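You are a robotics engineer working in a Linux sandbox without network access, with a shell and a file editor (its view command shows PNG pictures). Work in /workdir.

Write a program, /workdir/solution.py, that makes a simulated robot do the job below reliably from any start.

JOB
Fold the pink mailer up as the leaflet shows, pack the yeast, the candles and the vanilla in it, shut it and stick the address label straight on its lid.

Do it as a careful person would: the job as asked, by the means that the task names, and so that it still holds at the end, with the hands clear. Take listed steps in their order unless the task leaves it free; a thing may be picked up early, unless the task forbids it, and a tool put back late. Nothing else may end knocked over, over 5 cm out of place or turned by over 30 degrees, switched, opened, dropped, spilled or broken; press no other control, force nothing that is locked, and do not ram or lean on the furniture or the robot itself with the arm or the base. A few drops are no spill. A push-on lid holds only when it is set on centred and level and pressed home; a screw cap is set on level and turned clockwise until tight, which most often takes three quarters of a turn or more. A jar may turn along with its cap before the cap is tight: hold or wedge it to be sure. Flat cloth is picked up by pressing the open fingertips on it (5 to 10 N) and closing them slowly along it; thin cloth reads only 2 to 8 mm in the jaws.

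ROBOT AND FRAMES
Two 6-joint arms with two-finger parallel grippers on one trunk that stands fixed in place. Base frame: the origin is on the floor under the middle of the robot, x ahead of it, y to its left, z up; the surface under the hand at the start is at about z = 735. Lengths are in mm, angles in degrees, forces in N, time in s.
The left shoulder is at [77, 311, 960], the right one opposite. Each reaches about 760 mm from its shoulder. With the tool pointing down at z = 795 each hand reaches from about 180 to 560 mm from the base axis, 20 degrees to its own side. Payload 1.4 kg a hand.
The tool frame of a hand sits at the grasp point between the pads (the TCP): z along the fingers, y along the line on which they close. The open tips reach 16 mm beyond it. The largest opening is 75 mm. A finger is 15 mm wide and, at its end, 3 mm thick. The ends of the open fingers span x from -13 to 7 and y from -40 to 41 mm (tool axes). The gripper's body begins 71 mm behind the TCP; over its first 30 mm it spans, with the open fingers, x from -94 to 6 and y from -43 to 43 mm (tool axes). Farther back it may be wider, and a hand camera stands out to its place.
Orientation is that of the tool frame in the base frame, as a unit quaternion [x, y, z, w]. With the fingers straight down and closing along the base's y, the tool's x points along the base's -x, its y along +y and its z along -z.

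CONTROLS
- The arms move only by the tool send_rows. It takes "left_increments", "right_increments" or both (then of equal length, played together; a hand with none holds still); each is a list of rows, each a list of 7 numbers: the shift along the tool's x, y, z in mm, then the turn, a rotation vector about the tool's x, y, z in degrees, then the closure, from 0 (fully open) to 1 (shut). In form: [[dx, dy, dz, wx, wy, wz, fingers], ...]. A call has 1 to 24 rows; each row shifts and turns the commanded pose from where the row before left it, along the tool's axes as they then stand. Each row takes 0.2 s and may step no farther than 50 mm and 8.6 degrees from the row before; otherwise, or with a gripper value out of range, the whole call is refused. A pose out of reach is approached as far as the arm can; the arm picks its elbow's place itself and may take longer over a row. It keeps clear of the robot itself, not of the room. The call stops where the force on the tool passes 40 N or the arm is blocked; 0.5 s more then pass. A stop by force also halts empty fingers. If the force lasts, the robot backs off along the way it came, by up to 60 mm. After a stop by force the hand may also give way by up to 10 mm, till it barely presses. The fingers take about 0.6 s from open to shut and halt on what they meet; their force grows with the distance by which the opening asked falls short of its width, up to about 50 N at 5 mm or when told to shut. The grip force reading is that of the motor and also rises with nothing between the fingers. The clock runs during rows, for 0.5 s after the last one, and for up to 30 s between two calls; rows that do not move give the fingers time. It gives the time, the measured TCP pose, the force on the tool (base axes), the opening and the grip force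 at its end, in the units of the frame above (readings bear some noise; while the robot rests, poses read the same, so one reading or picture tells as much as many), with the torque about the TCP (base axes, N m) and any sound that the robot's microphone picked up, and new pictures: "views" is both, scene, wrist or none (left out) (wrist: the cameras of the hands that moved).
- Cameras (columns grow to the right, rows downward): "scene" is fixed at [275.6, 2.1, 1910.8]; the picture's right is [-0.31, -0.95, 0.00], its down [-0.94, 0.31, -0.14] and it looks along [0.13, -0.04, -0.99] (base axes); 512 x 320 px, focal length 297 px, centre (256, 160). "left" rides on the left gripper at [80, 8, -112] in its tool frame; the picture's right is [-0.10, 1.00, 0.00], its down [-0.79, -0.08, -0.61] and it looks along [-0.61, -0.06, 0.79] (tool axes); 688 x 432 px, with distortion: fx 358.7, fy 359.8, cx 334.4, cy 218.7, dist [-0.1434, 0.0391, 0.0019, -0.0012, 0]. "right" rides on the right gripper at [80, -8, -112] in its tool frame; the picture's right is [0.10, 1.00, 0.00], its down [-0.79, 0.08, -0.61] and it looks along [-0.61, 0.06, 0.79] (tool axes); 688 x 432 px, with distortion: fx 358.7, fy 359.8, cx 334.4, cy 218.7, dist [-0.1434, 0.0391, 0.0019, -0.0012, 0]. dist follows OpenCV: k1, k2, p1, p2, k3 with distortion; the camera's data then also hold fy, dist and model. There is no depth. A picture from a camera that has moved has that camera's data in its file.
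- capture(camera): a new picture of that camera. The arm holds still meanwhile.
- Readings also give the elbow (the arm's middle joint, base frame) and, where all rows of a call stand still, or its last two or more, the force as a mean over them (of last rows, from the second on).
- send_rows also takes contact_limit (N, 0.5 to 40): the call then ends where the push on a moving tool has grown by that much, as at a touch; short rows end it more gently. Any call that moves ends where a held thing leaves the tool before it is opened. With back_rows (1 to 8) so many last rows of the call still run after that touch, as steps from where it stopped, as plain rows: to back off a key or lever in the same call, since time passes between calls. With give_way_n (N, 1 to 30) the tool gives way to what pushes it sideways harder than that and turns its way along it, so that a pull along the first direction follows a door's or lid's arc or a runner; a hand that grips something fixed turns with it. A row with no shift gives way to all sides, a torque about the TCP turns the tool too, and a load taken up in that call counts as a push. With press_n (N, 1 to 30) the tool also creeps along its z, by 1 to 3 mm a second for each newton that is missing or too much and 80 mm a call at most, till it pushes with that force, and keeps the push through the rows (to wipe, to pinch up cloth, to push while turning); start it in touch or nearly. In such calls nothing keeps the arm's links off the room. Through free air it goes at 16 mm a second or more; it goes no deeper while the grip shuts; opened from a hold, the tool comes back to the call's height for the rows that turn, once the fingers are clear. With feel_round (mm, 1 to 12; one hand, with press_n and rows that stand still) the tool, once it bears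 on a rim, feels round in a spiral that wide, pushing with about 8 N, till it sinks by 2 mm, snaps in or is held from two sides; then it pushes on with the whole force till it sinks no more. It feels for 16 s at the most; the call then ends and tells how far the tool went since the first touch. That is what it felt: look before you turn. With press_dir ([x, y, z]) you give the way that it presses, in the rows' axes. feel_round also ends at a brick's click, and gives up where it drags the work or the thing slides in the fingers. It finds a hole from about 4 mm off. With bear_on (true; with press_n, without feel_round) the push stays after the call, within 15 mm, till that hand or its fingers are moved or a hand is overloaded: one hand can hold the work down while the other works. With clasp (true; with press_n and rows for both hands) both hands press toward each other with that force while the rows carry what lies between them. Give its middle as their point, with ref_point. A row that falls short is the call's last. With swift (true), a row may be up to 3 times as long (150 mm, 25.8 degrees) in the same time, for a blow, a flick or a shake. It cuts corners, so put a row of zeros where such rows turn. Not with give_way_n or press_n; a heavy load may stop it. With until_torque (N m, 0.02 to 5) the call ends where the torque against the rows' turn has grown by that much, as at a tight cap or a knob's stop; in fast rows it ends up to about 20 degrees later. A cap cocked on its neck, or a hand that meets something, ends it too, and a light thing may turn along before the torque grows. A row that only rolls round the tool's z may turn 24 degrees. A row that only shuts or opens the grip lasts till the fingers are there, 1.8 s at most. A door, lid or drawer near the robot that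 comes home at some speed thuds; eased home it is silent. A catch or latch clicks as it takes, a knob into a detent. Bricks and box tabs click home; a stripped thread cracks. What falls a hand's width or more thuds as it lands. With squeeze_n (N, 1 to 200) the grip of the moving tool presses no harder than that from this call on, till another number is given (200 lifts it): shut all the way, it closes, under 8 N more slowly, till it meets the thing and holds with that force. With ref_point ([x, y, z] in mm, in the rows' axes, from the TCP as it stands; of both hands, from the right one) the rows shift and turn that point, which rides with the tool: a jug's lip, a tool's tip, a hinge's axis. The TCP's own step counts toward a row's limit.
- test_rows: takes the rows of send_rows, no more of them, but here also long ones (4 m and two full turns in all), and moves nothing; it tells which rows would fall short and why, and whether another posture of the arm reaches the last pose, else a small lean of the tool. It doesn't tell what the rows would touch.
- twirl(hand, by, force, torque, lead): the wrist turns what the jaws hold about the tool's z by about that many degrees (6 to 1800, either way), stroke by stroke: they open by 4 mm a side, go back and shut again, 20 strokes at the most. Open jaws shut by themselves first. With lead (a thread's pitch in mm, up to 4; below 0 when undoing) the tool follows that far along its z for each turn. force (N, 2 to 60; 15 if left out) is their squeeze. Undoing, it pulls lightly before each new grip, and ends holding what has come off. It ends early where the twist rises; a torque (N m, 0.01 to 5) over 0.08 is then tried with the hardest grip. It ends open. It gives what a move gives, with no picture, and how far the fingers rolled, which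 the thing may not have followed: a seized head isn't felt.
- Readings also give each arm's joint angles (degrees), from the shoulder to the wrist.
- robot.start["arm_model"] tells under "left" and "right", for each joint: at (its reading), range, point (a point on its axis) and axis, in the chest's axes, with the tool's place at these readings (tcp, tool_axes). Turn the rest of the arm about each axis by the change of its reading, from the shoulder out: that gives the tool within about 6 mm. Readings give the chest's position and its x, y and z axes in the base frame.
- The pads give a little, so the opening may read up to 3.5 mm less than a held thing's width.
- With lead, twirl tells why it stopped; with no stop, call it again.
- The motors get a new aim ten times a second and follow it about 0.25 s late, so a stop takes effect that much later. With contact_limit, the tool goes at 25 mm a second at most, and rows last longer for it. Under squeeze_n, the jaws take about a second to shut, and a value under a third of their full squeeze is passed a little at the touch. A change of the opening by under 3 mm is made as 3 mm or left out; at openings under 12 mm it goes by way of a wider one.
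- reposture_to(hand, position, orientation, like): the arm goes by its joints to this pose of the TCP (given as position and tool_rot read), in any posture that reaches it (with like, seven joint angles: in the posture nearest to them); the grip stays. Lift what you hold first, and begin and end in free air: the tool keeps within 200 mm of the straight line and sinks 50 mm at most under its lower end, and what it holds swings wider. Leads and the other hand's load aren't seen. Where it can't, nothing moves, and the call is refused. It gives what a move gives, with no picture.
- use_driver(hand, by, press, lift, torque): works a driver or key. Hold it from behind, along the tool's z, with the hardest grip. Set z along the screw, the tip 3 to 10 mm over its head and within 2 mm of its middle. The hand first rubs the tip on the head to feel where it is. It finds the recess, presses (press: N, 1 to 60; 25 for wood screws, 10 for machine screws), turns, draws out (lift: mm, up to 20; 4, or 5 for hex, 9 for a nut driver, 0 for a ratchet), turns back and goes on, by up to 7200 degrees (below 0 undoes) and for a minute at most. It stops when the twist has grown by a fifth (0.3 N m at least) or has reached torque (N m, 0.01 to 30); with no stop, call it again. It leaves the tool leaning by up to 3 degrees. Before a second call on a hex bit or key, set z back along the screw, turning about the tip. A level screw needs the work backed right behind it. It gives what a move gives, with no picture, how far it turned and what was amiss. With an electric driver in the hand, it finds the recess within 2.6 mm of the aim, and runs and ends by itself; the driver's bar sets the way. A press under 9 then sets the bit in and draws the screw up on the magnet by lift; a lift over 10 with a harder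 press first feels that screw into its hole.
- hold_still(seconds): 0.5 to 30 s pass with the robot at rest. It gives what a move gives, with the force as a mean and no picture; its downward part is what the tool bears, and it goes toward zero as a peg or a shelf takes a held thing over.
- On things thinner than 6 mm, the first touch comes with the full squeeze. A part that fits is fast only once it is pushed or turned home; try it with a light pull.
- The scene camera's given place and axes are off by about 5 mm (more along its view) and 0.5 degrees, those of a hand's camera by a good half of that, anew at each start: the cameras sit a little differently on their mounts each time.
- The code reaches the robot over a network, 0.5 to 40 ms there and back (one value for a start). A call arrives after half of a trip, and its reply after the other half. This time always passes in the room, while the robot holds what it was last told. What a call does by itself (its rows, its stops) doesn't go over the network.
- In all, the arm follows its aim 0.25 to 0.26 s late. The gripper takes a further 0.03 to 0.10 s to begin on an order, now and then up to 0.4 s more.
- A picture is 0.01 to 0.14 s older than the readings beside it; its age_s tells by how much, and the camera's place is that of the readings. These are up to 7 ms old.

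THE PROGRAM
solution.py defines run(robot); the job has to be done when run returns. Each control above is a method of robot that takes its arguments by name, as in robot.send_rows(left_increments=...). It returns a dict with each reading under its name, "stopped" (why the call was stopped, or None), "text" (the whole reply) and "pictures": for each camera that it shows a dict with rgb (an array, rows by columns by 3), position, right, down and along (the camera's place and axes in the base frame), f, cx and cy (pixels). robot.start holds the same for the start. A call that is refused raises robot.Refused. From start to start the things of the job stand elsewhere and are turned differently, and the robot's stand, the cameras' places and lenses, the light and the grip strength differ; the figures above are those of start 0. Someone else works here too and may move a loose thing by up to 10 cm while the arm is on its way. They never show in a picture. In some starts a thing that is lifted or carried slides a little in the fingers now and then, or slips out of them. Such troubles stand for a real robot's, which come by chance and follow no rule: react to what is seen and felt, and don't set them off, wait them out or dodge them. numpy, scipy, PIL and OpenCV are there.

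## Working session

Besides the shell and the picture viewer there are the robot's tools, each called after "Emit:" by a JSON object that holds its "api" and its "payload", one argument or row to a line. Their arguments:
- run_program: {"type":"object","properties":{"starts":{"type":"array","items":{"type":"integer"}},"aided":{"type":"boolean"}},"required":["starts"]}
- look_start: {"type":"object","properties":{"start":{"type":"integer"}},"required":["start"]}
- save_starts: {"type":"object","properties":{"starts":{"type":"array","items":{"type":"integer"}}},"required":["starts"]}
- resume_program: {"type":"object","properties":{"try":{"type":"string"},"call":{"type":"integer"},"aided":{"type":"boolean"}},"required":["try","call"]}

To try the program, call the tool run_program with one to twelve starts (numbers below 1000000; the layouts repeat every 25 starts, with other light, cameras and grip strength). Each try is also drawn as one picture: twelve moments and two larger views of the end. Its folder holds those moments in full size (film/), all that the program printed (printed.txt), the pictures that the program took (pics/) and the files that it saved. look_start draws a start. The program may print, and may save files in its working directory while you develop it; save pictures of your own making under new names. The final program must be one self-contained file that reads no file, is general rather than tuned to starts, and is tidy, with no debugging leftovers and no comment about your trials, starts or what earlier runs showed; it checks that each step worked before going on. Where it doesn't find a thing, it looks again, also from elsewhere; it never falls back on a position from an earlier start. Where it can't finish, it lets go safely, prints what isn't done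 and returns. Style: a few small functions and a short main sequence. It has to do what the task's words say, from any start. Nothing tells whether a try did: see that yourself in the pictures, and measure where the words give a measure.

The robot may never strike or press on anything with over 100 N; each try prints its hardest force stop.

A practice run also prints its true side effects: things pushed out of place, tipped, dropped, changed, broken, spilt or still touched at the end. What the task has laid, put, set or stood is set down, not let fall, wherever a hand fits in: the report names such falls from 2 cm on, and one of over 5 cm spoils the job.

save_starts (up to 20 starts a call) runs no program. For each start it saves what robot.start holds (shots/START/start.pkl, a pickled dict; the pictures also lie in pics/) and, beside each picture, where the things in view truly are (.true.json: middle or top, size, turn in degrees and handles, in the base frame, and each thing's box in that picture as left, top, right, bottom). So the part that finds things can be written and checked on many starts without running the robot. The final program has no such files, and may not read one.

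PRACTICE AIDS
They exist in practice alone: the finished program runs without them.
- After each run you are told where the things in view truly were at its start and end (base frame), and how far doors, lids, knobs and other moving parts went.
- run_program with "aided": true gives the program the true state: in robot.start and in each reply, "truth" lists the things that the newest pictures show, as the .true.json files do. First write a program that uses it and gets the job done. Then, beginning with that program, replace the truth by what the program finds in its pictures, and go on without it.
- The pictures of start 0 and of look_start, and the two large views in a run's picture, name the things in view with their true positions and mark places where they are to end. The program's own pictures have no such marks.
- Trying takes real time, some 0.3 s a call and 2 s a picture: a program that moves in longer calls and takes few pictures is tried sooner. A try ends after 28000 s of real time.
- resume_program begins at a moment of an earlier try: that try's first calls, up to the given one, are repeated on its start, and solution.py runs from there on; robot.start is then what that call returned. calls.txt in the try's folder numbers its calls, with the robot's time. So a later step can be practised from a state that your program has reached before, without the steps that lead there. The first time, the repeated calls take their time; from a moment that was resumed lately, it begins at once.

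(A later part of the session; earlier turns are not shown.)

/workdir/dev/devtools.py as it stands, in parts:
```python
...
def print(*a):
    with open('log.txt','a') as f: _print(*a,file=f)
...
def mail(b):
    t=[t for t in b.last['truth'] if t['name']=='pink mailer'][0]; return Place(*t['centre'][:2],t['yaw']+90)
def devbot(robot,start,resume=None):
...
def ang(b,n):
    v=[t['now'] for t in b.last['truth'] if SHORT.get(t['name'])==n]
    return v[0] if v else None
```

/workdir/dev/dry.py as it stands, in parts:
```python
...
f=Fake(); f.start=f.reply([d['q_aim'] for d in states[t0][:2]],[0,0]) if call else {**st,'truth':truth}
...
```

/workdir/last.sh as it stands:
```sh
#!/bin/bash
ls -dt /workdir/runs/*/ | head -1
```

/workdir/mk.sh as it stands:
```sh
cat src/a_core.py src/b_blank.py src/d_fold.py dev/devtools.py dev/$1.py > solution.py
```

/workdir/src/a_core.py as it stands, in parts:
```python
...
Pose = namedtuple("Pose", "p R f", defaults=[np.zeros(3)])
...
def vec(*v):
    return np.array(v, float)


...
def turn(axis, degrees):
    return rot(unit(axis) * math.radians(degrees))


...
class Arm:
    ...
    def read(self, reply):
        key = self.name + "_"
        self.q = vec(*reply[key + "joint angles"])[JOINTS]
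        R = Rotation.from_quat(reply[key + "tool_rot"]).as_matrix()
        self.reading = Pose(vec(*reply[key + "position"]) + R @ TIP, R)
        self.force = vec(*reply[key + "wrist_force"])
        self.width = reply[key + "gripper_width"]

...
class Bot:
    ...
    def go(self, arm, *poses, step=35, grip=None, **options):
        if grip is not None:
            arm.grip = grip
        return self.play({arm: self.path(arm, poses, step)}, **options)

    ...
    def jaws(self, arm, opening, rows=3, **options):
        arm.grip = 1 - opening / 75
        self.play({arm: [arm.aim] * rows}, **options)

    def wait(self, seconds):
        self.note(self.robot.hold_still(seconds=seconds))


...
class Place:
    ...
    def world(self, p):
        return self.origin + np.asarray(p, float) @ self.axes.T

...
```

Emit:
{"api": "resume_program", "payload": {
  "try": "047_start17",
  "call": 240,
  "aided": true
}}

```text
start 17: the program ran to its end; ended at 465 s after 18 calls; force stops 0; side effects: mo box right back ear is still touched; mo box left side is still touched; mo box left inner is still touched; mo box left roll is still touched; picture: runs/048_start17/film.png
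truly, at the start (base frame, mm): pink mailer middle [386.0, -38.0, 736.0], turned -91.0 degrees; yeast middle [507.0, 184.0, 745.0], turned 140.0 degrees; pink mailer inside top [390.0, -38.0, 738.0], turned -91.0 degrees; candles middle [479.0, 285.0, 744.0], turned 82.0 degrees; vanilla middle [474.0, 392.0, 744.0], turned 102.0 degrees; address label middle [432.0, -404.0, 810.0], turned -98.0 degrees; pink mailer left inner wall middle [389.0, 170.0, 736.0], turned to 0.0 degrees (shut 90.0, open 0.0); pink mailer left wall top middle [388.0, 133.0, 736.0], turned to 0.0 degrees (shut 90.0, open 0.0); pink mailer left outer wall middle [388.0, 95.0, 736.0], turned to 0.0 degrees (shut 90.0, open 0.0); pink mailer left front ear middle [293.0, 86.0, 736.0], turned to -0.0 degrees (shut 90.0, open 0.0); pink mailer left back ear middle [482.0, 83.0, 736.0], turned to 0.0 degrees (shut 90.0, open 0.0); label feeder middle [472.0, -409.0, 772.0], turned -98.0 degrees; pink mailer left lid wing middle [578.0, 72.0, 736.0], turned to 0.0 degrees (shut 90.0, open 0.0); pink mailer front wall middle [290.0, -37.0, 736.0], turned to 0.0 degrees (shut 90.0, open 0.0); pink mailer back wall middle [482.0, -40.0, 736.0], turned to -0.0 degrees (shut 90.0, open 0.0); pink mailer right inner wall middle [383.0, -246.0, 736.0], turned to 0.0 degrees (shut 90.0, open 0.0)
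truly, at the end (base frame, mm): pink mailer middle [424.0, -31.0, 736.0], turned -88.0 degrees; yeast middle [511.0, 185.0, 745.0], turned 140.0 degrees; pink mailer inside top [428.0, -30.0, 738.0], turned -88.0 degrees; candles middle [479.0, 285.0, 744.0], turned 82.0 degrees; vanilla middle [474.0, 392.0, 744.0], turned 102.0 degrees; address label middle [432.0, -404.0, 810.0], turned -98.0 degrees; pink mailer left outer wall middle [422.0, 68.0, 771.0], turned to 90.0 degrees (shut 90.0, open 0.0); pink mailer left inner wall middle [422.0, 61.0, 774.0], turned to 110.5 degrees (shut 90.0, open 0.0); pink mailer left wall top middle [422.0, 64.0, 807.0], turned to 69.6 degrees (shut 90.0, open 0.0); pink mailer right outer wall middle [428.0, -164.0, 737.0], turned to 0.3 degrees (shut 90.0, open 0.0); pink mailer left front ear middle [386.0, 63.0, 771.0], turned to 89.6 degrees (shut 90.0, open 0.0); pink mailer right front ear middle [358.0, -154.0, 769.0], turned to -13.4 degrees (shut 90.0, open 0.0); pink mailer right wall top middle [429.0, -201.0, 737.0], turned to 0.1 degrees (shut 90.0, open 0.0); pink mailer back wall middle [485.0, -29.0, 771.0], turned to 91.2 degrees (shut 90.0, open 0.0); pink mailer left lid wing middle [482.0, 84.0, 866.0], turned to -1.5 degrees (shut 90.0, open 0.0); pink mailer right lid wing middle [488.0, -142.0, 866.0], turned to -0.0 degrees (shut 90.0, open 0.0)
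truly, parts that move: pink mailer left inner wall turns from 90 (shut) to 0 (open) degrees: 0 at the start, 0 to 110.6 on the way, 110.5 at the end; pink mailer left wall top turns from 90 (shut) to 0 (open) degrees: 0 at the start, 0 to 73 on the way, 69.6 at the end; pink mailer left outer wall turns from 90 (shut) to 0 (open) degrees: 0 at the start, 0 to 90 on the way, 90 at the end; pink mailer left front ear turns from 90 (shut) to 0 (open) degrees: -0 at the start, -0 to 89.6 on the way, 89.6 at the end; pink mailer left back ear turns from 90 (shut) to 0 (open) degrees: 0 at the start, 0 to 0 on the way, 0 at the end; pink mailer left lid wing turns from 90 (shut) to 0 (open) degrees: 0 at the start, -1.5 to 0 on the way, -1.5 at the end; pink mailer front wall turns from 90 (shut) to 0 (open) degrees: 0 at the start, 0 to 0 on the way, 0 at the end; pink mailer back wall turns from 90 (shut) to 0 (open) degrees: -0 at the start, -0 to 91.3 on the way, 91.2 at the end
```

```bash
cd /workdir && cat $(./last.sh)/log.txt
```

```text
resume 443.9 443.9
start w 17.5 g 0.1 F [ 4.  -3.8 20.3] 89.4 73.0 98.8 bead y 82.07 z 3.42 [425.0, -31.0, 736.0] 0
sq 2 w 15.5 g 5.1 F [ 3.1 -2.1 21.3] 89.5 72.5 100.9 bead y 83.98 z 3.19 [425.0, -31.0, 736.0] 0
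sq 2 w 15.3 g 4.8 F [ 3.  -1.3 21.7] 89.5 72.4 101.0 bead y 83.98 z 3.20 [425.0, -31.0, 736.0] 0
sq 3 w 15.3 g 5.0 F [ 2.5 -2.1 21.3] 89.5 72.4 101.1 bead y 84.10 z 3.18 [425.0, -31.0, 736.0] 0
sq 3 w 15.3 g 4.6 F [ 3.2 -0.7 20.1] 89.5 72.3 101.1 bead y 83.99 z 3.21 [425.0, -31.0, 736.0] 0
sq 4 w 15.3 g 4.5 F [ 2.6 -1.3 21.6] 89.5 72.3 101.2 bead y 84.10 z 3.19 [425.0, -31.0, 736.0] 0
sq 4 w 15.1 g 4.7 F [ 2.3 -1.4 19.8] 89.5 72.2 101.3 bead y 84.11 z 3.21 [425.0, -31.0, 736.0] 0
sq 5 w 15.1 g 4.3 F [ 3.3 -0.3 22.5] 89.5 72.2 101.4 bead y 84.23 z 3.19 [424.0, -31.0, 736.0] 0
sq 6 w 15.1 g 4.3 F [ 2.7 -1.7 21.5] 89.5 72.2 101.4 bead y 84.23 z 3.19 [424.0, -31.0, 736.0] 0
sq 7 w 8.6 g 49.1 F [ 1.9  1.3 23.4] 90.0 69.5 110.6 bead y 92.06 z 2.95 [424.0, -31.0, 736.0] 0
sq 9 w 9.0 g 13.1 F [ 3.3 -1.4 20.6] 90.0 69.4 110.6 bead y 91.95 z 2.96 [424.0, -31.0, 736.0] 0
sq 12 w 9.0 g 13.6 F [ 1.6 -0.5 20.9] 90.0 69.4 110.6 bead y 91.95 z 2.96 [424.0, -31.0, 736.0] 0
sq 16 w 9.0 g 13.6 F [ 2.6 -1.5 22.1] 90.0 69.4 110.6 bead y 91.95 z 2.96 [424.0, -31.0, 736.0] 0
sq 22 w 8.8 g 22.5 F [ 1.   0.1 23.3] 90.0 69.4 110.6 bead y 91.95 z 2.96 [424.0, -31.0, 736.0] 0
open w 13.5 g 9.6 F [ 1.6  1.  22.7] 89.8 70.3 104.8 bead y 86.07 z 3.15 [424.0, -31.0, 736.0] 0
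sq 1 w 8.6 g 37.8 F [ 1.8  2.3 24.2] 90.0 69.5 110.5 bead y 91.94 z 2.95 [424.0, -31.0, 736.0] 0
sq 1 w 8.6 g 38.2 F [ 0.8  1.8 23.8] 90.0 69.6 110.5 bead y 92.06 z 2.94 [424.0, -31.0, 736.0] 0
sq 1 w 8.6 g 37.5 F [-0.5  1.3 22.9] 90.0 69.6 110.5 bead y 92.06 z 2.94 [424.0, -31.0, 736.0] 0
sq 1 w 8.6 g 37.6 F [ 0.9  1.  22.5] 90.0 69.6 110.5 bead y 92.06 z 2.94 [424.0, -31.0, 736.0] 0
```

```bash
cd /workdir && cat > dev/e15.py <<'EOF'
def run(robot):
    b=devbot(robot,17,resume='041_start17'); L,R=b.arms; b.allowed=0
    M=mail(b)
    def st(tag):
        a,t,i=[ang(b,k) for k in('Lo','Lt','Li')]
        if None in(a,t,i): return print('?',a,t,i)
        r=np.radians(np.cumsum([a,t,i])); y=98.5+np.cos(r)@[69,7,68.5]; z=np.sin(r)@[69,7,68.5]
        m=[t for t in b.last['truth'] if t['name']=='pink mailer'][0]
        print(tag,'w',L.width,'g',b.last.get('left_grasp_force'),'F',L.force,a,t,i,'bead y %.2f z %.2f'%(y,z),m['centre'],m['tilt'])
    st('start')
    for w in(10.7,10.4,10.1,9.8,9.5):
        b.jaws(L,14.5,rows=3,squeeze_n=200); st('open')
        b.jaws(L,w,rows=8,squeeze_n=200); st('to %.1f'%w)
EOF
sh mk.sh e15;  python3 dev/dry.py 041_start17 221
```

```text
dry ok, t=434 calls 231
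```

Emit:
{"api": "resume_program", "payload": {
  "try": "041_start17",
  "call": 222,
  "aided": true
}}

```text
start 17: the program crashed; ended at 436 s after 10 calls; force stops 0; side effects: mo box right back ear is still touched; mo box left side is still touched; mo box left inner is still touched; mo box left roll is still touched; picture: runs/049_start17/film.png
truly, at the start (base frame, mm): pink mailer middle [386.0, -38.0, 736.0], turned -91.0 degrees; yeast middle [507.0, 184.0, 745.0], turned 140.0 degrees; pink mailer inside top [390.0, -38.0, 738.0], turned -91.0 degrees; candles middle [479.0, 285.0, 744.0], turned 82.0 degrees; vanilla middle [474.0, 392.0, 744.0], turned 102.0 degrees; address label middle [432.0, -404.0, 810.0], turned -98.0 degrees; pink mailer left inner wall middle [389.0, 170.0, 736.0], turned to 0.0 degrees (shut 90.0, open 0.0); pink mailer left wall top middle [388.0, 133.0, 736.0], turned to 0.0 degrees (shut 90.0, open 0.0); pink mailer left outer wall middle [388.0, 95.0, 736.0], turned to 0.0 degrees (shut 90.0, open 0.0); pink mailer left front ear middle [293.0, 86.0, 736.0], turned to -0.0 degrees (shut 90.0, open 0.0); pink mailer left back ear middle [482.0, 83.0, 736.0], turned to 0.0 degrees (shut 90.0, open 0.0); label feeder middle [472.0, -409.0, 772.0], turned -98.0 degrees; pink mailer left lid wing middle [578.0, 72.0, 736.0], turned to 0.0 degrees (shut 90.0, open 0.0); pink mailer front wall middle [290.0, -37.0, 736.0], turned to 0.0 degrees (shut 90.0, open 0.0); pink mailer back wall middle [482.0, -40.0, 736.0], turned to -0.0 degrees (shut 90.0, open 0.0); pink mailer right inner wall middle [383.0, -246.0, 736.0], turned to 0.0 degrees (shut 90.0, open 0.0)
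truly, at the end (base frame, mm): pink mailer middle [429.0, -32.0, 739.0], turned -88.0 degrees; yeast middle [511.0, 185.0, 745.0], turned 140.0 degrees; pink mailer inside top [433.0, -32.0, 740.0], turned -88.0 degrees; candles middle [479.0, 285.0, 744.0], turned 82.0 degrees; vanilla middle [474.0, 392.0, 744.0], turned 102.0 degrees; address label middle [432.0, -404.0, 810.0], turned -98.0 degrees; pink mailer left outer wall middle [425.0, 66.0, 773.0], turned to 90.0 degrees (shut 90.0, open 0.0); pink mailer left inner wall middle [425.0, 60.0, 775.0], turned to 111.2 degrees (shut 90.0, open 0.0); pink mailer left wall top middle [424.0, 63.0, 808.0], turned to 68.8 degrees (shut 90.0, open 0.0); pink mailer left front ear middle [389.0, 62.0, 772.0], turned to 89.6 degrees (shut 90.0, open 0.0); pink mailer right outer wall middle [435.0, -165.0, 740.0], turned to 0.3 degrees (shut 90.0, open 0.0); pink mailer right front ear middle [364.0, -157.0, 771.0], turned to -13.4 degrees (shut 90.0, open 0.0); pink mailer right wall top middle [436.0, -203.0, 740.0], turned to 0.2 degrees (shut 90.0, open 0.0); pink mailer back wall middle [489.0, -30.0, 775.0], turned to 91.2 degrees (shut 90.0, open 0.0); pink mailer right lid wing middle [491.0, -142.0, 870.0], turned to -0.0 degrees (shut 90.0, open 0.0); pink mailer right inner wall middle [438.0, -238.0, 753.0], turned to 20.7 degrees (shut 90.0, open 0.0)
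truly, parts that move: pink mailer left inner wall turns from 90 (shut) to 0 (open) degrees: 0 at the start, 0 to 119.2 on the way, 111.2 at the end; pink mailer left wall top turns from 90 (shut) to 0 (open) degrees: 0 at the start, 0 to 72.7 on the way, 68.8 at the end; pink mailer left outer wall turns from 90 (shut) to 0 (open) degrees: 0 at the start, 0 to 90.4 on the way, 90 at the end; pink mailer left front ear turns from 90 (shut) to 0 (open) degrees: -0 at the start, -0 to 89.9 on the way, 89.6 at the end; pink mailer left back ear turns from 90 (shut) to 0 (open) degrees: 0 at the start, 0 to 0 on the way, 0 at the end; pink mailer left lid wing turns from 90 (shut) to 0 (open) degrees: 0 at the start, -1.7 to 0 on the way, -1.7 at the end; pink mailer front wall turns from 90 (shut) to 0 (open) degrees: 0 at the start, 0 to 0 on the way, 0 at the end; pink mailer back wall turns from 90 (shut) to 0 (open) degrees: -0 at the start, -0 to 91.3 on the way, 91.2 at the end
Traceback (most recent call last):
  File "solution.py", line 549, in run
    b.jaws(L,w,rows=8,squeeze_n=200); st('to %.1f'%w)
    ~~~~~~^^^^^^^^^^^^^^^^^^^^^^^^^^
  File "solution.py", line 256, in jaws
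    self.play({arm: [arm.aim] * rows}, **options)
    ~~~~~~~~~^^^^^^^^^^^^^^^^^^^^^^^^^^^^^^^^^^^^
  File "solution.py", line 206, in play
    raise Failed("stopped")
<run_path>.Failed: stopped
```

```bash
cd /workdir && cat $(./last.sh)/log.txt
```

```text
resume 418.0 418.0
start w 10.4 g 0.1 F [-1.2 -1.3 33.7] 89.9 69.2 109.8 bead y 90.77 z 3.01 [425.0, -31.0, 736.0] 0
open w 14.0 g 0.0 F [ 2.  -4.5 29.7] 89.8 69.5 109.5 bead y 90.76 z 2.99 [425.0, -31.0, 736.0] 0
to 10.7 w 11.0 g 0.1 F [ 0.1 -1.4 34.2] 89.8 69.6 109.3 bead y 90.63 z 2.98 [425.0, -31.0, 736.0] 0
open w 14.6 g 0.1 F [ 1.6 -3.2 28.9] 89.8 69.6 109.3 bead y 90.63 z 2.98 [425.0, -31.0, 736.0] 0
to 10.4 w 10.4 g 0.2 F [ 0.6  0.  33.6] 89.9 69.3 109.5 bead y 90.52 z 3.00 [425.0, -31.0, 736.0] 0
open w 14.2 g 0.0 F [ 2.3 -1.8 30.8] 89.8 69.6 109.2 bead y 90.51 z 2.98 [425.0, -31.0, 736.0] 0
to 10.1 w 10.4 g 1.3 F [-0.7 -0.2 35.9] 89.9 69.4 109.5 bead y 90.64 z 2.99 [425.0, -31.0, 736.0] 0
open w 14.2 g 0.1 F [ 1.4 -4.7 32. ] 89.8 69.7 109.1 bead y 90.51 z 2.97 [425.0, -31.0, 736.0] 0
to 9.8 w 8.5 g 50.3 F [-1.   1.1 34. ] 90.0 69.8 110.3 bead y 92.05 z 2.92 [425.0, -31.0, 736.0] 0
open w 15.7 g 6.9 F [ 0.   0.5 35.9] 89.5 72.7 100.6 bead y 83.85 z 3.18 [425.0, -31.0, 736.0] 0
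   TEXT stopped in row 3 (left hand): the held thing left the tool; the commanded pose is now the measured one
STOP stopped in row 3 (left hand): the held thing left the tool; the commanded pose is now the measured one []
```

```bash
cd /workdir && python3 - <<'EOF'
s=open('dev/e15.py').read()
s=s[:s.index("    for w in")]+"""    p,Q,f=L.aim
    for fy in np.arange(.5,9,.5):
        P=Pose(p,Q,f+fy*Y); b.go(L,P,P); st('fy %.1f'%fy)
        if ang(b,'Lt')>75: break
    b.wait(2); st('end')
"""
open('dev/e15.py','w').write(s)
EOF
sh mk.sh e15;  python3 dev/dry.py 041_start17 221
```

```text
dry ok, t=435 calls 239
```

Emit:
{"api": "resume_program", "payload": {
  "try": "041_start17",
  "call": 222,
  "aided": true
}}

```text
start 17: the program ran to its end; ended at 437 s after 18 calls; force stops 0; side effects: mo box right back ear is still touched; mo box left inner is still touched; mo box left roll is still touched; picture: runs/050_start17/film.png
truly, at the start (base frame, mm): pink mailer middle [386.0, -38.0, 736.0], turned -91.0 degrees; yeast middle [507.0, 184.0, 745.0], turned 140.0 degrees; pink mailer inside top [390.0, -38.0, 738.0], turned -91.0 degrees; candles middle [479.0, 285.0, 744.0], turned 82.0 degrees; vanilla middle [474.0, 392.0, 744.0], turned 102.0 degrees; address label middle [432.0, -404.0, 810.0], turned -98.0 degrees; pink mailer left inner wall middle [389.0, 170.0, 736.0], turned to 0.0 degrees (shut 90.0, open 0.0); pink mailer left wall top middle [388.0, 133.0, 736.0], turned to 0.0 degrees (shut 90.0, open 0.0); pink mailer left outer wall middle [388.0, 95.0, 736.0], turned to 0.0 degrees (shut 90.0, open 0.0); pink mailer left front ear middle [293.0, 86.0, 736.0], turned to -0.0 degrees (shut 90.0, open 0.0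); pink mailer left back ear middle [482.0, 83.0, 736.0], turned to 0.0 degrees (shut 90.0, open 0.0); label feeder middle [472.0, -409.0, 772.0], turned -98.0 degrees; pink mailer left lid wing middle [578.0, 72.0, 736.0], turned to 0.0 degrees (shut 90.0, open 0.0); pink mailer front wall middle [290.0, -37.0, 736.0], turned to 0.0 degrees (shut 90.0, open 0.0); pink mailer back wall middle [482.0, -40.0, 736.0], turned to -0.0 degrees (shut 90.0, open 0.0); pink mailer right inner wall middle [383.0, -246.0, 736.0], turned to 0.0 degrees (shut 90.0, open 0.0)
truly, at the end (base frame, mm): pink mailer middle [425.0, -30.0, 736.0], turned -88.0 degrees; yeast middle [511.0, 185.0, 745.0], turned 140.0 degrees; pink mailer inside top [429.0, -30.0, 738.0], turned -88.0 degrees; candles middle [479.0, 285.0, 744.0], turned 82.0 degrees; vanilla middle [474.0, 392.0, 744.0], turned 102.0 degrees; address label middle [432.0, -404.0, 810.0], turned -98.0 degrees; pink mailer left outer wall middle [422.0, 68.0, 771.0], turned to 89.9 degrees (shut 90.0, open 0.0); pink mailer left inner wall middle [422.0, 61.0, 774.0], turned to 108.9 degrees (shut 90.0, open 0.0); pink mailer left wall top middle [422.0, 65.0, 807.0], turned to 70.8 degrees (shut 90.0, open 0.0); pink mailer left front ear middle [386.0, 64.0, 771.0], turned to 89.6 degrees (shut 90.0, open 0.0); pink mailer right outer wall middle [428.0, -163.0, 737.0], turned to 0.3 degrees (shut 90.0, open 0.0); pink mailer right front ear middle [358.0, -154.0, 769.0], turned to -13.4 degrees (shut 90.0, open 0.0); pink mailer right wall top middle [429.0, -201.0, 737.0], turned to 0.2 degrees (shut 90.0, open 0.0); pink mailer back wall middle [485.0, -29.0, 771.0], turned to 91.2 degrees (shut 90.0, open 0.0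); pink mailer right lid wing middle [488.0, -142.0, 866.0], turned to -0.0 degrees (shut 90.0, open 0.0); pink mailer right inner wall middle [430.0, -236.0, 749.0], turned to 20.7 degrees (shut 90.0, open 0.0)
truly, parts that move: pink mailer left inner wall turns from 90 (shut) to 0 (open) degrees: 0 at the start, 0 to 119.2 on the way, 108.9 at the end; pink mailer left wall top turns from 90 (shut) to 0 (open) degrees: 0 at the start, 0 to 70.8 on the way, 70.8 at the end; pink mailer left outer wall turns from 90 (shut) to 0 (open) degrees: 0 at the start, 0 to 90.4 on the way, 89.9 at the end; pink mailer left front ear turns from 90 (shut) to 0 (open) degrees: -0 at the start, -0 to 89.9 on the way, 89.6 at the end; pink mailer left back ear turns from 90 (shut) to 0 (open) degrees: 0 at the start, 0 to 0 on the way, 0 at the end; pink mailer left lid wing turns from 90 (shut) to 0 (open) degrees: 0 at the start, -1.7 to 0 on the way, -1.7 at the end; pink mailer front wall turns from 90 (shut) to 0 (open) degrees: 0 at the start, 0 to 0 on the way, 0 at the end; pink mailer back wall turns from 90 (shut) to 0 (open) degrees: -0 at the start, -0 to 91.3 on the way, 91.2 at the end
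```

```bash
cd /workdir && cat $(./last.sh)/log.txt
```

```text
resume 418.0 418.0
start w 10.4 g 0.1 F [-1.2 -1.3 33.7] 89.9 69.2 109.8 bead y 90.77 z 3.01 [425.0, -31.0, 736.0] 0
fy 0.5 w 10.4 g 0.5 F [ 0.2 -1.5 35. ] 89.9 69.2 109.8 bead y 90.77 z 3.01 [425.0, -31.0, 736.0] 0
fy 1.0 w 10.4 g 0.0 F [-0.2 -2.4 33.5] 89.9 69.3 109.8 bead y 90.88 z 3.00 [425.0, -31.0, 736.0] 0
fy 1.5 w 10.4 g 0.1 F [-0.9 -4.2 33.3] 89.9 69.3 109.7 bead y 90.76 z 3.00 [425.0, -31.0, 736.0] 0
fy 2.0 w 10.4 g 0.1 F [ 1.  -4.6 33.1] 89.9 69.3 109.7 bead y 90.76 z 3.00 [425.0, -31.0, 736.0] 0
fy 2.5 w 10.4 g 0.1 F [ 0.6 -3.4 32.4] 89.9 69.3 109.7 bead y 90.76 z 3.00 [425.0, -31.0, 736.0] 0
fy 3.0 w 10.4 g 0.1 F [-0.2 -5.  31.9] 89.9 69.3 109.7 bead y 90.76 z 3.00 [425.0, -31.0, 736.0] 0
fy 3.5 w 10.4 g 0.0 F [ 2.1 -5.1 32. ] 89.9 69.3 109.7 bead y 90.76 z 3.00 [425.0, -31.0, 736.0] 0
fy 4.0 w 10.4 g 0.0 F [ 0.4 -5.6 32.3] 89.9 69.3 109.7 bead y 90.76 z 3.00 [425.0, -31.0, 736.0] 0
fy 4.5 w 10.4 g 0.1 F [ 0.3 -6.7 32.9] 89.9 69.3 109.7 bead y 90.76 z 3.00 [425.0, -31.0, 736.0] 0
fy 5.0 w 10.4 g 0.0 F [-0.1 -6.2 33.8] 89.9 69.3 109.7 bead y 90.76 z 3.00 [425.0, -31.0, 736.0] 0
fy 5.5 w 10.4 g 0.1 F [ 0.2 -6.  35.2] 89.9 69.3 109.7 bead y 90.76 z 3.00 [425.0, -31.0, 736.0] 0
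fy 6.0 w 10.4 g 0.0 F [-0.1 -7.2 34.1] 89.9 69.3 109.7 bead y 90.76 z 3.00 [425.0, -31.0, 736.0] 0
fy 6.5 w 10.3 g 0.0 F [ 0.3 -8.7 33.7] 89.9 69.3 109.7 bead y 90.76 z 3.00 [425.0, -31.0, 736.0] 0
fy 7.0 w 10.3 g 0.1 F [-0.1 -7.7 32.1] 89.9 69.3 109.7 bead y 90.76 z 3.00 [425.0, -31.0, 736.0] 0
fy 7.5 w 10.3 g 0.1 F [ 1.4 -8.8 35. ] 89.9 69.3 109.7 bead y 90.76 z 3.00 [425.0, -31.0, 736.0] 0
fy 8.0 w 9.9 g 0.0 F [  2.1 -10.   29.7] 89.9 70.2 109.4 bead y 91.44 z 2.89 [425.0, -31.0, 736.0] 0
fy 8.5 w 9.9 g 0.1 F [  0.1 -10.7  29.7] 89.9 70.6 109.1 bead y 91.54 z 2.84 [425.0, -31.0, 736.0] 0
end w 10.1 g 0.0 F [ 2.5 -9.6 31.2] 89.9 70.8 108.9 bead y 91.54 z 2.82 [425.0, -30.0, 736.0] 0
```

```bash
cd /workdir && python3 - <<'EOF'
s=open('dev/e15.py').read().replace('041_start17','050_start17')
s=s[:s.index("    for fy in")]+"""    b.wait(5); st('wait')
    for fy in(6,3,0):
        P=Pose(p,Q,vec(0,fy,f[2])); b.go(L,P,P); st('fy %.1f'%fy); b.wait(3); st('wait')
    b.jaws(L,14,rows=5); st('open'); b.wait(3); st('wait')
    b.jaws(L,0,rows=5,squeeze_n=30); st('shut'); b.wait(3); st('wait')
    b.jaws(L,14,rows=5,squeeze_n=200); st('open'); b.wait(3); st('wait')
"""
open('dev/e15.py','w').write(s)
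EOF
sh mk.sh e15;  python3 dev/dry.py 050_start17 239
```

```text
dry ok, t=468 calls 252
```

Emit:
{"api": "resume_program", "payload": {
  "try": "050_start17",
  "call": 240,
  "aided": true
}}

```text
start 17: the program ran to its end; ended at 472 s after 13 calls; force stops 0; side effects: mo box right back ear is still touched; mo box left side is still touched; mo box left roll is still touched; picture: runs/051_start17/film.png
truly, at the start (base frame, mm): pink mailer middle [386.0, -38.0, 736.0], turned -91.0 degrees; yeast middle [507.0, 184.0, 745.0], turned 140.0 degrees; pink mailer inside top [390.0, -38.0, 738.0], turned -91.0 degrees; candles middle [479.0, 285.0, 744.0], turned 82.0 degrees; vanilla middle [474.0, 392.0, 744.0], turned 102.0 degrees; address label middle [432.0, -404.0, 810.0], turned -98.0 degrees; pink mailer left inner wall middle [389.0, 170.0, 736.0], turned to 0.0 degrees (shut 90.0, open 0.0); pink mailer left wall top middle [388.0, 133.0, 736.0], turned to 0.0 degrees (shut 90.0, open 0.0); pink mailer left outer wall middle [388.0, 95.0, 736.0], turned to 0.0 degrees (shut 90.0, open 0.0); pink mailer left front ear middle [293.0, 86.0, 736.0], turned to -0.0 degrees (shut 90.0, open 0.0); pink mailer left back ear middle [482.0, 83.0, 736.0], turned to 0.0 degrees (shut 90.0, open 0.0); label feeder middle [472.0, -409.0, 772.0], turned -98.0 degrees; pink mailer left lid wing middle [578.0, 72.0, 736.0], turned to 0.0 degrees (shut 90.0, open 0.0); pink mailer front wall middle [290.0, -37.0, 736.0], turned to 0.0 degrees (shut 90.0, open 0.0); pink mailer back wall middle [482.0, -40.0, 736.0], turned to -0.0 degrees (shut 90.0, open 0.0); pink mailer right inner wall middle [383.0, -246.0, 736.0], turned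 to 0.0 degrees (shut 90.0, open 0.0)
truly, at the end (base frame, mm): pink mailer middle [424.0, -30.0, 736.0], turned -88.0 degrees; yeast middle [511.0, 185.0, 745.0], turned 140.0 degrees; pink mailer inside top [428.0, -30.0, 738.0], turned -88.0 degrees; candles middle [479.0, 285.0, 744.0], turned 82.0 degrees; vanilla middle [474.0, 392.0, 744.0], turned 102.0 degrees; address label middle [432.0, -404.0, 810.0], turned -98.0 degrees; pink mailer left inner wall middle [422.0, 61.0, 772.0], turned to 97.8 degrees (shut 90.0, open 0.0); pink mailer left outer wall middle [422.0, 68.0, 771.0], turned to 89.6 degrees (shut 90.0, open 0.0); pink mailer left wall top middle [422.0, 65.0, 806.0], turned to 81.9 degrees (shut 90.0, open 0.0); pink mailer left front ear middle [386.0, 64.0, 771.0], turned to 89.5 degrees (shut 90.0, open 0.0); pink mailer right outer wall middle [428.0, -163.0, 737.0], turned to 0.3 degrees (shut 90.0, open 0.0); pink mailer right front ear middle [358.0, -154.0, 769.0], turned to -13.4 degrees (shut 90.0, open 0.0); pink mailer right wall top middle [429.0, -201.0, 737.0], turned to 0.1 degrees (shut 90.0, open 0.0); pink mailer back wall middle [485.0, -29.0, 771.0], turned to 91.1 degrees (shut 90.0, open 0.0); pink mailer right lid wing middle [488.0, -141.0, 866.0], turned to -0.0 degrees (shut 90.0, open 0.0); pink mailer right inner wall middle [430.0, -236.0, 749.0], turned to 20.7 degrees (shut 90.0, open 0.0)
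truly, parts that move: pink mailer left inner wall turns from 90 (shut) to 0 (open) degrees: 0 at the start, 0 to 119.2 on the way, 97.8 at the end; pink mailer left wall top turns from 90 (shut) to 0 (open) degrees: 0 at the start, 0 to 81.9 on the way, 81.9 at the end; pink mailer left outer wall turns from 90 (shut) to 0 (open) degrees: 0 at the start, 0 to 90.4 on the way, 89.6 at the end; pink mailer left front ear turns from 90 (shut) to 0 (open) degrees: -0 at the start, -0 to 89.9 on the way, 89.5 at the end; pink mailer left back ear turns from 90 (shut) to 0 (open) degrees: 0 at the start, 0 to 0 on the way, 0 at the end; pink mailer left lid wing turns from 90 (shut) to 0 (open) degrees: 0 at the start, -1.7 to 0 on the way, -1.7 at the end; pink mailer front wall turns from 90 (shut) to 0 (open) degrees: 0 at the start, 0 to 0 on the way, 0 at the end; pink mailer back wall turns from 90 (shut) to 0 (open) degrees: -0 at the start, -0 to 91.3 on the way, 91.1 at the end
```

```bash
cd /workdir && cat $(./last.sh)/log.txt
```

```text
resume 437.0 437.0
start w 10.1 g 0.1 F [ 0.6 -9.9 30.8] 89.9 70.8 108.9 bead y 91.54 z 2.82 [425.0, -30.0, 736.0] 0
wait w 10.1 g 0.0 F [ 1.3 -9.  32.5] 89.9 71.0 108.6 bead y 91.41 z 2.79 [425.0, -30.0, 736.0] 0
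fy 6.0 w 10.3 g 0.1 F [ 0.4 -6.  32.6] 89.8 71.1 108.1 bead y 90.93 z 2.80 [425.0, -30.0, 736.0] 0
wait w 10.3 g 0.1 F [ 0.7 -6.3 31.6] 89.8 71.3 108.0 bead y 91.04 z 2.78 [425.0, -30.0, 736.0] 0
fy 3.0 w 10.4 g 0.0 F [ 0.9 -4.  32.3] 89.8 71.3 107.8 bead y 90.80 z 2.78 [425.0, -30.0, 736.0] 0
wait w 10.4 g 0.0 F [-0.2 -3.8 32.6] 89.8 71.3 107.8 bead y 90.80 z 2.78 [424.0, -30.0, 736.0] 0
fy 0.0 w 10.4 g 0.1 F [ 0.3 -1.7 31.1] 89.8 71.3 107.8 bead y 90.80 z 2.78 [424.0, -30.0, 736.0] 0
wait w 10.4 g 0.2 F [ 0.9 -1.4 31.8] 89.8 71.3 107.8 bead y 90.80 z 2.78 [424.0, -30.0, 736.0] 0
open w 14.2 g 0.0 F [ 1.8 -3.3 28.1] 89.8 71.1 108.0 bead y 90.81 z 2.80 [424.0, -30.0, 736.0] 0
wait w 14.2 g 0.0 F [ 2.2 -2.9 28. ] 89.8 71.2 107.9 bead y 90.81 z 2.79 [424.0, -30.0, 736.0] 0
shut w 8.6 g 38.9 F [ 0.9 -0.9 26.4] 90.0 72.8 107.3 bead y 91.93 z 2.57 [424.0, -30.0, 736.0] 0
wait w 8.6 g 38.9 F [-0.2 -0.7 27.6] 90.0 72.9 107.3 bead y 92.05 z 2.56 [424.0, -30.0, 736.0] 0
   TEXT heard: click, click
open w 13.3 g 0.0 F [ 3.  -2.8 27.9] 89.6 80.8 98.6 bead y 90.88 z 1.68 [424.0, -30.0, 736.0] 0
wait w 13.3 g 0.0 F [ 3.2 -2.9 27.7] 89.6 81.9 97.8 bead y 91.22 z 1.54 [424.0, -30.0, 736.0] 0
```

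```bash
cd /workdir
python3 - <<'EOF'
s=open('dev/e15.py').read().replace('050_start17','041_start17')
s=s[:s.index("    b.wait(5)")]+"""    c=M.world([-45,94,74])
    def P(a,k=1): T=turn(M.axes[:,0],a); return Pose(c+T@(p-c),T@Q,f*k)
    b.go(L,P(5),P(5)); st('preload')
    b.jaws(L,14,rows=5,squeeze_n=200); st('open'); b.wait(2); st('wait')
    for a in(7,9,7,5,3,1):
        b.go(L,P(a),P(a),P(a)); st('roll %d'%a)
    b.jaws(L,0,rows=5,squeeze_n=30); st('shut')
    b.jaws(L,14,rows=5,squeeze_n=200); st('open'); b.wait(3); st('wait')
"""
open('dev/e15.py','w').write(s)
EOF
sh mk.sh e15;  python3 dev/dry.py 041_start17 219
```

```text
dry ok, t=431 calls 231
```

Emit:
{"api": "resume_program", "payload": {
  "try": "041_start17",
  "call": 220,
  "aided": true
}}

```text
start 17: the program ran to its end; ended at 435 s after 12 calls; force stops 0; side effects: mo box right back ear is still touched; mo box left side is still touched; mo box left inner is still touched; mo box left roll is still touched; picture: runs/052_start17/film.png
truly, at the start (base frame, mm): pink mailer middle [386.0, -38.0, 736.0], turned -91.0 degrees; yeast middle [507.0, 184.0, 745.0], turned 140.0 degrees; pink mailer inside top [390.0, -38.0, 738.0], turned -91.0 degrees; candles middle [479.0, 285.0, 744.0], turned 82.0 degrees; vanilla middle [474.0, 392.0, 744.0], turned 102.0 degrees; address label middle [432.0, -404.0, 810.0], turned -98.0 degrees; pink mailer left inner wall middle [389.0, 170.0, 736.0], turned to 0.0 degrees (shut 90.0, open 0.0); pink mailer left wall top middle [388.0, 133.0, 736.0], turned to 0.0 degrees (shut 90.0, open 0.0); pink mailer left outer wall middle [388.0, 95.0, 736.0], turned to 0.0 degrees (shut 90.0, open 0.0); pink mailer left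 front ear middle [293.0, 86.0, 736.0], turned to -0.0 degrees (shut 90.0, open 0.0); pink mailer left back ear middle [482.0, 83.0, 736.0], turned to 0.0 degrees (shut 90.0, open 0.0); label feeder middle [472.0, -409.0, 772.0], turned -98.0 degrees; pink mailer left lid wing middle [578.0, 72.0, 736.0], turned to 0.0 degrees (shut 90.0, open 0.0); pink mailer front wall middle [290.0, -37.0, 736.0], turned to 0.0 degrees (shut 90.0, open 0.0); pink mailer back wall middle [482.0, -40.0, 736.0], turned to -0.0 degrees (shut 90.0, open 0.0); pink mailer right inner wall middle [383.0, -246.0, 736.0], turned to 0.0 degrees (shut 90.0, open 0.0)
truly, at the end (base frame, mm): pink mailer middle [425.0, -31.0, 736.0], turned -88.0 degrees; yeast middle [511.0, 185.0, 745.0], turned 140.0 degrees; pink mailer inside top [429.0, -31.0, 738.0], turned -88.0 degrees; candles middle [479.0, 285.0, 744.0], turned 82.0 degrees; vanilla middle [474.0, 392.0, 744.0], turned 102.0 degrees; address label middle [432.0, -404.0, 810.0], turned -98.0 degrees; pink mailer left outer wall middle [422.0, 68.0, 771.0], turned to 89.7 degrees (shut 90.0, open 0.0); pink mailer left inner wall middle [422.0, 59.0, 774.0], turned to 105.6 degrees (shut 90.0, open 0.0); pink mailer left wall top middle [422.0, 64.0, 807.0], turned to 70.1 degrees (shut 90.0, open 0.0); pink mailer left front ear middle [386.0, 63.0, 771.0], turned to 89.5 degrees (shut 90.0, open 0.0); pink mailer right outer wall middle [428.0, -164.0, 737.0], turned to 0.3 degrees (shut 90.0, open 0.0); pink mailer right front ear middle [358.0, -155.0, 769.0], turned to -13.4 degrees (shut 90.0, open 0.0); pink mailer right wall top middle [429.0, -202.0, 737.0], turned to 0.2 degrees (shut 90.0, open 0.0); pink mailer back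 wall middle [485.0, -29.0, 771.0], turned to 91.2 degrees (shut 90.0, open 0.0); pink mailer right lid wing middle [488.0, -142.0, 866.0], turned to -0.0 degrees (shut 90.0, open 0.0); pink mailer right inner wall middle [430.0, -237.0, 749.0], turned to 20.7 degrees (shut 90.0, open 0.0)
truly, parts that move: pink mailer left inner wall turns from 90 (shut) to 0 (open) degrees: 0 at the start, 0 to 119.2 on the way, 105.6 at the end; pink mailer left wall top turns from 90 (shut) to 0 (open) degrees: 0 at the start, 0 to 70.1 on the way, 70.1 at the end; pink mailer left outer wall turns from 90 (shut) to 0 (open) degrees: 0 at the start, 0 to 90.4 on the way, 89.7 at the end; pink mailer left front ear turns from 90 (shut) to 0 (open) degrees: -0 at the start, -0 to 90 on the way, 89.5 at the end; pink mailer left back ear turns from 90 (shut) to 0 (open) degrees: 0 at the start, 0 to 0 on the way, 0 at the end; pink mailer left lid wing turns from 90 (shut) to 0 (open) degrees: 0 at the start, -1.7 to 0 on the way, -1.7 at the end; pink mailer front wall turns from 90 (shut) to 0 (open) degrees: 0 at the start, 0 to 0 on the way, 0 at the end; pink mailer back wall turns from 90 (shut) to 0 (open) degrees: -0 at the start, -0 to 91.3 on the way, 91.2 at the end
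```

```bash
cd /workdir && cat $(./last.sh)/log.txt
```

```text
resume 414.4 414.4
start w 8.5 g 34.3 F [-3.4  0.4 29.8] 90.4 60.4 119.2 bead y 91.91 z 3.91 [425.0, -31.0, 736.0] 0
preload w 9.2 g 38.3 F [-5.4  4.1 30.4] 90.4 60.6 119.0 bead y 91.90 z 3.89 [425.0, -31.0, 736.0] 0
open w 14.2 g 0.1 F [-1.2 -1.2 30.3] 89.8 69.5 107.4 bead y 88.25 z 3.09 [425.0, -31.0, 736.0] 0
wait w 14.2 g 0.0 F [-0.9 -1.6 30.5] 89.8 69.6 107.4 bead y 88.36 z 3.07 [425.0, -31.0, 736.0] 0
roll 7 w 13.7 g 0.0 F [ 0.2 -1.8 30.7] 89.8 70.0 108.0 bead y 89.54 z 2.97 [425.0, -31.0, 736.0] 0
roll 9 w 14.0 g 2.3 F [ 0.1 -0.1 30.4] 89.9 69.6 108.4 bead y 89.55 z 3.00 [425.0, -31.0, 736.0] 0
roll 7 w 13.7 g 0.1 F [ 1.9 -4.2 26.9] 89.8 69.8 108.2 bead y 89.55 z 2.99 [425.0, -31.0, 736.0] 0
roll 5 w 13.3 g 0.1 F [ 2.8 -6.9 28.1] 89.7 70.0 107.9 bead y 89.43 z 2.99 [425.0, -31.0, 736.0] 0
roll 3 w 13.3 g 0.0 F [ 2.8 -6.2 27. ] 89.7 70.1 107.8 bead y 89.42 z 2.98 [425.0, -31.0, 736.0] 0
roll 1 w 13.3 g 0.2 F [ 2.2 -5.7 27.2] 89.7 70.1 107.8 bead y 89.42 z 2.98 [425.0, -31.0, 736.0] 0
shut w 8.6 g 39.5 F [ 3.1 -4.2 28. ] 90.0 69.4 110.7 bead y 92.07 z 2.96 [425.0, -31.0, 736.0] 0
open w 13.5 g 0.0 F [ 2.8 -3.6 25.8] 89.7 70.1 105.6 bead y 86.80 z 3.14 [425.0, -31.0, 736.0] 0
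wait w 13.7 g 0.0 F [ 2.1 -2.9 26.4] 89.7 70.1 105.6 bead y 86.80 z 3.14 [425.0, -31.0, 736.0] 0
```

```bash
cd /workdir && python3 - <<'EOF'
s=open('dev/e15.py').read()
s=s[:s.index("    c=M.world")]+"""    def P(fy,k=1): return Pose(p,Q,f*k+fy*Y)
    b.go(L,P(8),P(8)); st('preload')
    for fy in(8,8,10,10,12,12):
        b.go(L,P(fy))
        b.jaws(L,11.5,rows=8,squeeze_n=200); st('open %d'%fy)
        if ang(b,'Lt')>78: break
        b.jaws(L,0,rows=3); st('shut')
    b.go(L,P(0)); st('no side')
    b.wait(3); st('wait')
    b.go(L,P(0,1.2)); b.wait(3); st('more')
    b.jaws(L,25); st('open')
    b.go(L,P(0,0)); st('unload')
    L.bias*=0; b.go(L,Pose(p+30*Z,Q)); b.wait(3); st('up')
"""
open('dev/e15.py','w').write(s)
EOF
sh mk.sh e15;  python3 dev/dry.py 041_start17 219
```

```text
dry ok, t=456 calls 246
```

Emit:
{"api": "resume_program", "payload": {
  "try": "041_start17",
  "call": 220,
  "aided": true
}}

```text
start 17: the program crashed; ended at 425 s after 7 calls; force stops 0; side effects: mo box right back ear is still touched; mo box left side is still touched; mo box left inner is still touched; mo box left roll is still touched; picture: runs/053_start17/film.png
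truly, at the start (base frame, mm): pink mailer middle [386.0, -38.0, 736.0], turned -91.0 degrees; yeast middle [507.0, 184.0, 745.0], turned 140.0 degrees; pink mailer inside top [390.0, -38.0, 738.0], turned -91.0 degrees; candles middle [479.0, 285.0, 744.0], turned 82.0 degrees; vanilla middle [474.0, 392.0, 744.0], turned 102.0 degrees; address label middle [432.0, -404.0, 810.0], turned -98.0 degrees; pink mailer left inner wall middle [389.0, 170.0, 736.0], turned to 0.0 degrees (shut 90.0, open 0.0); pink mailer left wall top middle [388.0, 133.0, 736.0], turned to 0.0 degrees (shut 90.0, open 0.0); pink mailer left outer wall middle [388.0, 95.0, 736.0], turned to 0.0 degrees (shut 90.0, open 0.0); pink mailer left front ear middle [293.0, 86.0, 736.0], turned to -0.0 degrees (shut 90.0, open 0.0); pink mailer left back ear middle [482.0, 83.0, 736.0], turned to 0.0 degrees (shut 90.0, open 0.0); label feeder middle [472.0, -409.0, 772.0], turned -98.0 degrees; pink mailer left lid wing middle [578.0, 72.0, 736.0], turned to 0.0 degrees (shut 90.0, open 0.0); pink mailer front wall middle [290.0, -37.0, 736.0], turned to 0.0 degrees (shut 90.0, open 0.0); pink mailer back wall middle [482.0, -40.0, 736.0], turned to -0.0 degrees (shut 90.0, open 0.0); pink mailer right inner wall middle [383.0, -246.0, 736.0], turned to 0.0 degrees (shut 90.0, open 0.0)
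truly, at the end (base frame, mm): pink mailer middle [427.0, -31.0, 738.0], turned -88.0 degrees; yeast middle [511.0, 185.0, 745.0], turned 140.0 degrees; pink mailer inside top [431.0, -31.0, 739.0], turned -88.0 degrees; candles middle [479.0, 285.0, 744.0], turned 82.0 degrees; vanilla middle [474.0, 392.0, 744.0], turned 102.0 degrees; address label middle [432.0, -404.0, 810.0], turned -98.0 degrees; pink mailer left outer wall middle [423.0, 68.0, 772.0], turned to 90.0 degrees (shut 90.0, open 0.0); pink mailer left inner wall middle [423.0, 61.0, 775.0], turned to 111.7 degrees (shut 90.0, open 0.0); pink mailer left wall top middle [422.0, 64.0, 808.0], turned to 68.4 degrees (shut 90.0, open 0.0); pink mailer left front ear middle [387.0, 63.0, 771.0], turned to 89.6 degrees (shut 90.0, open 0.0); pink mailer right outer wall middle [432.0, -164.0, 738.0], turned to 0.3 degrees (shut 90.0, open 0.0); pink mailer right front ear middle [362.0, -155.0, 770.0], turned to -13.4 degrees (shut 90.0, open 0.0); pink mailer right wall top middle [434.0, -201.0, 739.0], turned to 0.2 degrees (shut 90.0, open 0.0); pink mailer back wall middle [487.0, -28.0, 773.0], turned to 91.2 degrees (shut 90.0, open 0.0); pink mailer right lid wing middle [490.0, -141.0, 868.0], turned to -0.0 degrees (shut 90.0, open 0.0); pink mailer left lid wing middle [482.0, 85.0, 868.0], turned to -1.4 degrees (shut 90.0, open 0.0)
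truly, parts that move: pink mailer left inner wall turns from 90 (shut) to 0 (open) degrees: 0 at the start, 0 to 119.2 on the way, 111.7 at the end; pink mailer left wall top turns from 90 (shut) to 0 (open) degrees: 0 at the start, 0 to 69.5 on the way, 68.4 at the end; pink mailer left outer wall turns from 90 (shut) to 0 (open) degrees: 0 at the start, 0 to 90.4 on the way, 90 at the end; pink mailer left front ear turns from 90 (shut) to 0 (open) degrees: -0 at the start, -0 to 89.9 on the way, 89.6 at the end; pink mailer left back ear turns from 90 (shut) to 0 (open) degrees: 0 at the start, 0 to 0 on the way, 0 at the end; pink mailer left lid wing turns from 90 (shut) to 0 (open) degrees: 0 at the start, -1.7 to 0 on the way, -1.4 at the end; pink mailer front wall turns from 90 (shut) to 0 (open) degrees: 0 at the start, 0 to 0 on the way, 0 at the end; pink mailer back wall turns from 90 (shut) to 0 (open) degrees: -0 at the start, -0 to 91.3 on the way, 91.2 at the end
Traceback (most recent call last):
  File "solution.py", line 554, in run
    b.jaws(L,0,rows=3); st('shut')
    ~~~~~~^^^^^^^^^^^^
  File "solution.py", line 256, in jaws
    self.play({arm: [arm.aim] * rows}, **options)
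    ~~~~~~~~~^^^^^^^^^^^^^^^^^^^^^^^^^^^^^^^^^^^^
  File "solution.py", line 206, in play
    raise Failed("stopped")
<run_path>.Failed: stopped
```

```bash
cd /workdir && cat $(./last.sh)/log.txt
```

```text
resume 414.4 414.4
start w 8.5 g 34.3 F [-3.4  0.4 29.8] 90.4 60.4 119.2 bead y 91.91 z 3.91 [425.0, -31.0, 736.0] 0
preload w 8.5 g 34.5 F [-3.5 -8.4 30.2] 90.3 60.7 119.0 bead y 92.02 z 3.89 [425.0, -31.0, 736.0] 0
open 8 w 10.8 g 0.0 F [  0.5 -11.7  30. ] 89.9 68.9 109.6 bead y 90.18 z 3.06 [425.0, -31.0, 736.0] 0
shut w 8.6 g 45.3 F [-4.2 -5.  34.3] 90.0 69.5 110.6 bead y 92.06 z 2.95 [425.0, -31.0, 736.0] 0
open 8 w 10.6 g 0.1 F [ -0.1 -10.2  31.2] 89.9 69.4 109.5 bead y 90.64 z 2.99 [425.0, -31.0, 736.0] 0
   TEXT stopped in row 3 (left hand): the arm was blocked; the commanded pose is now the measured one
STOP stopped in row 3 (left hand): the arm was blocked; the commanded pose is now the measured one []
```

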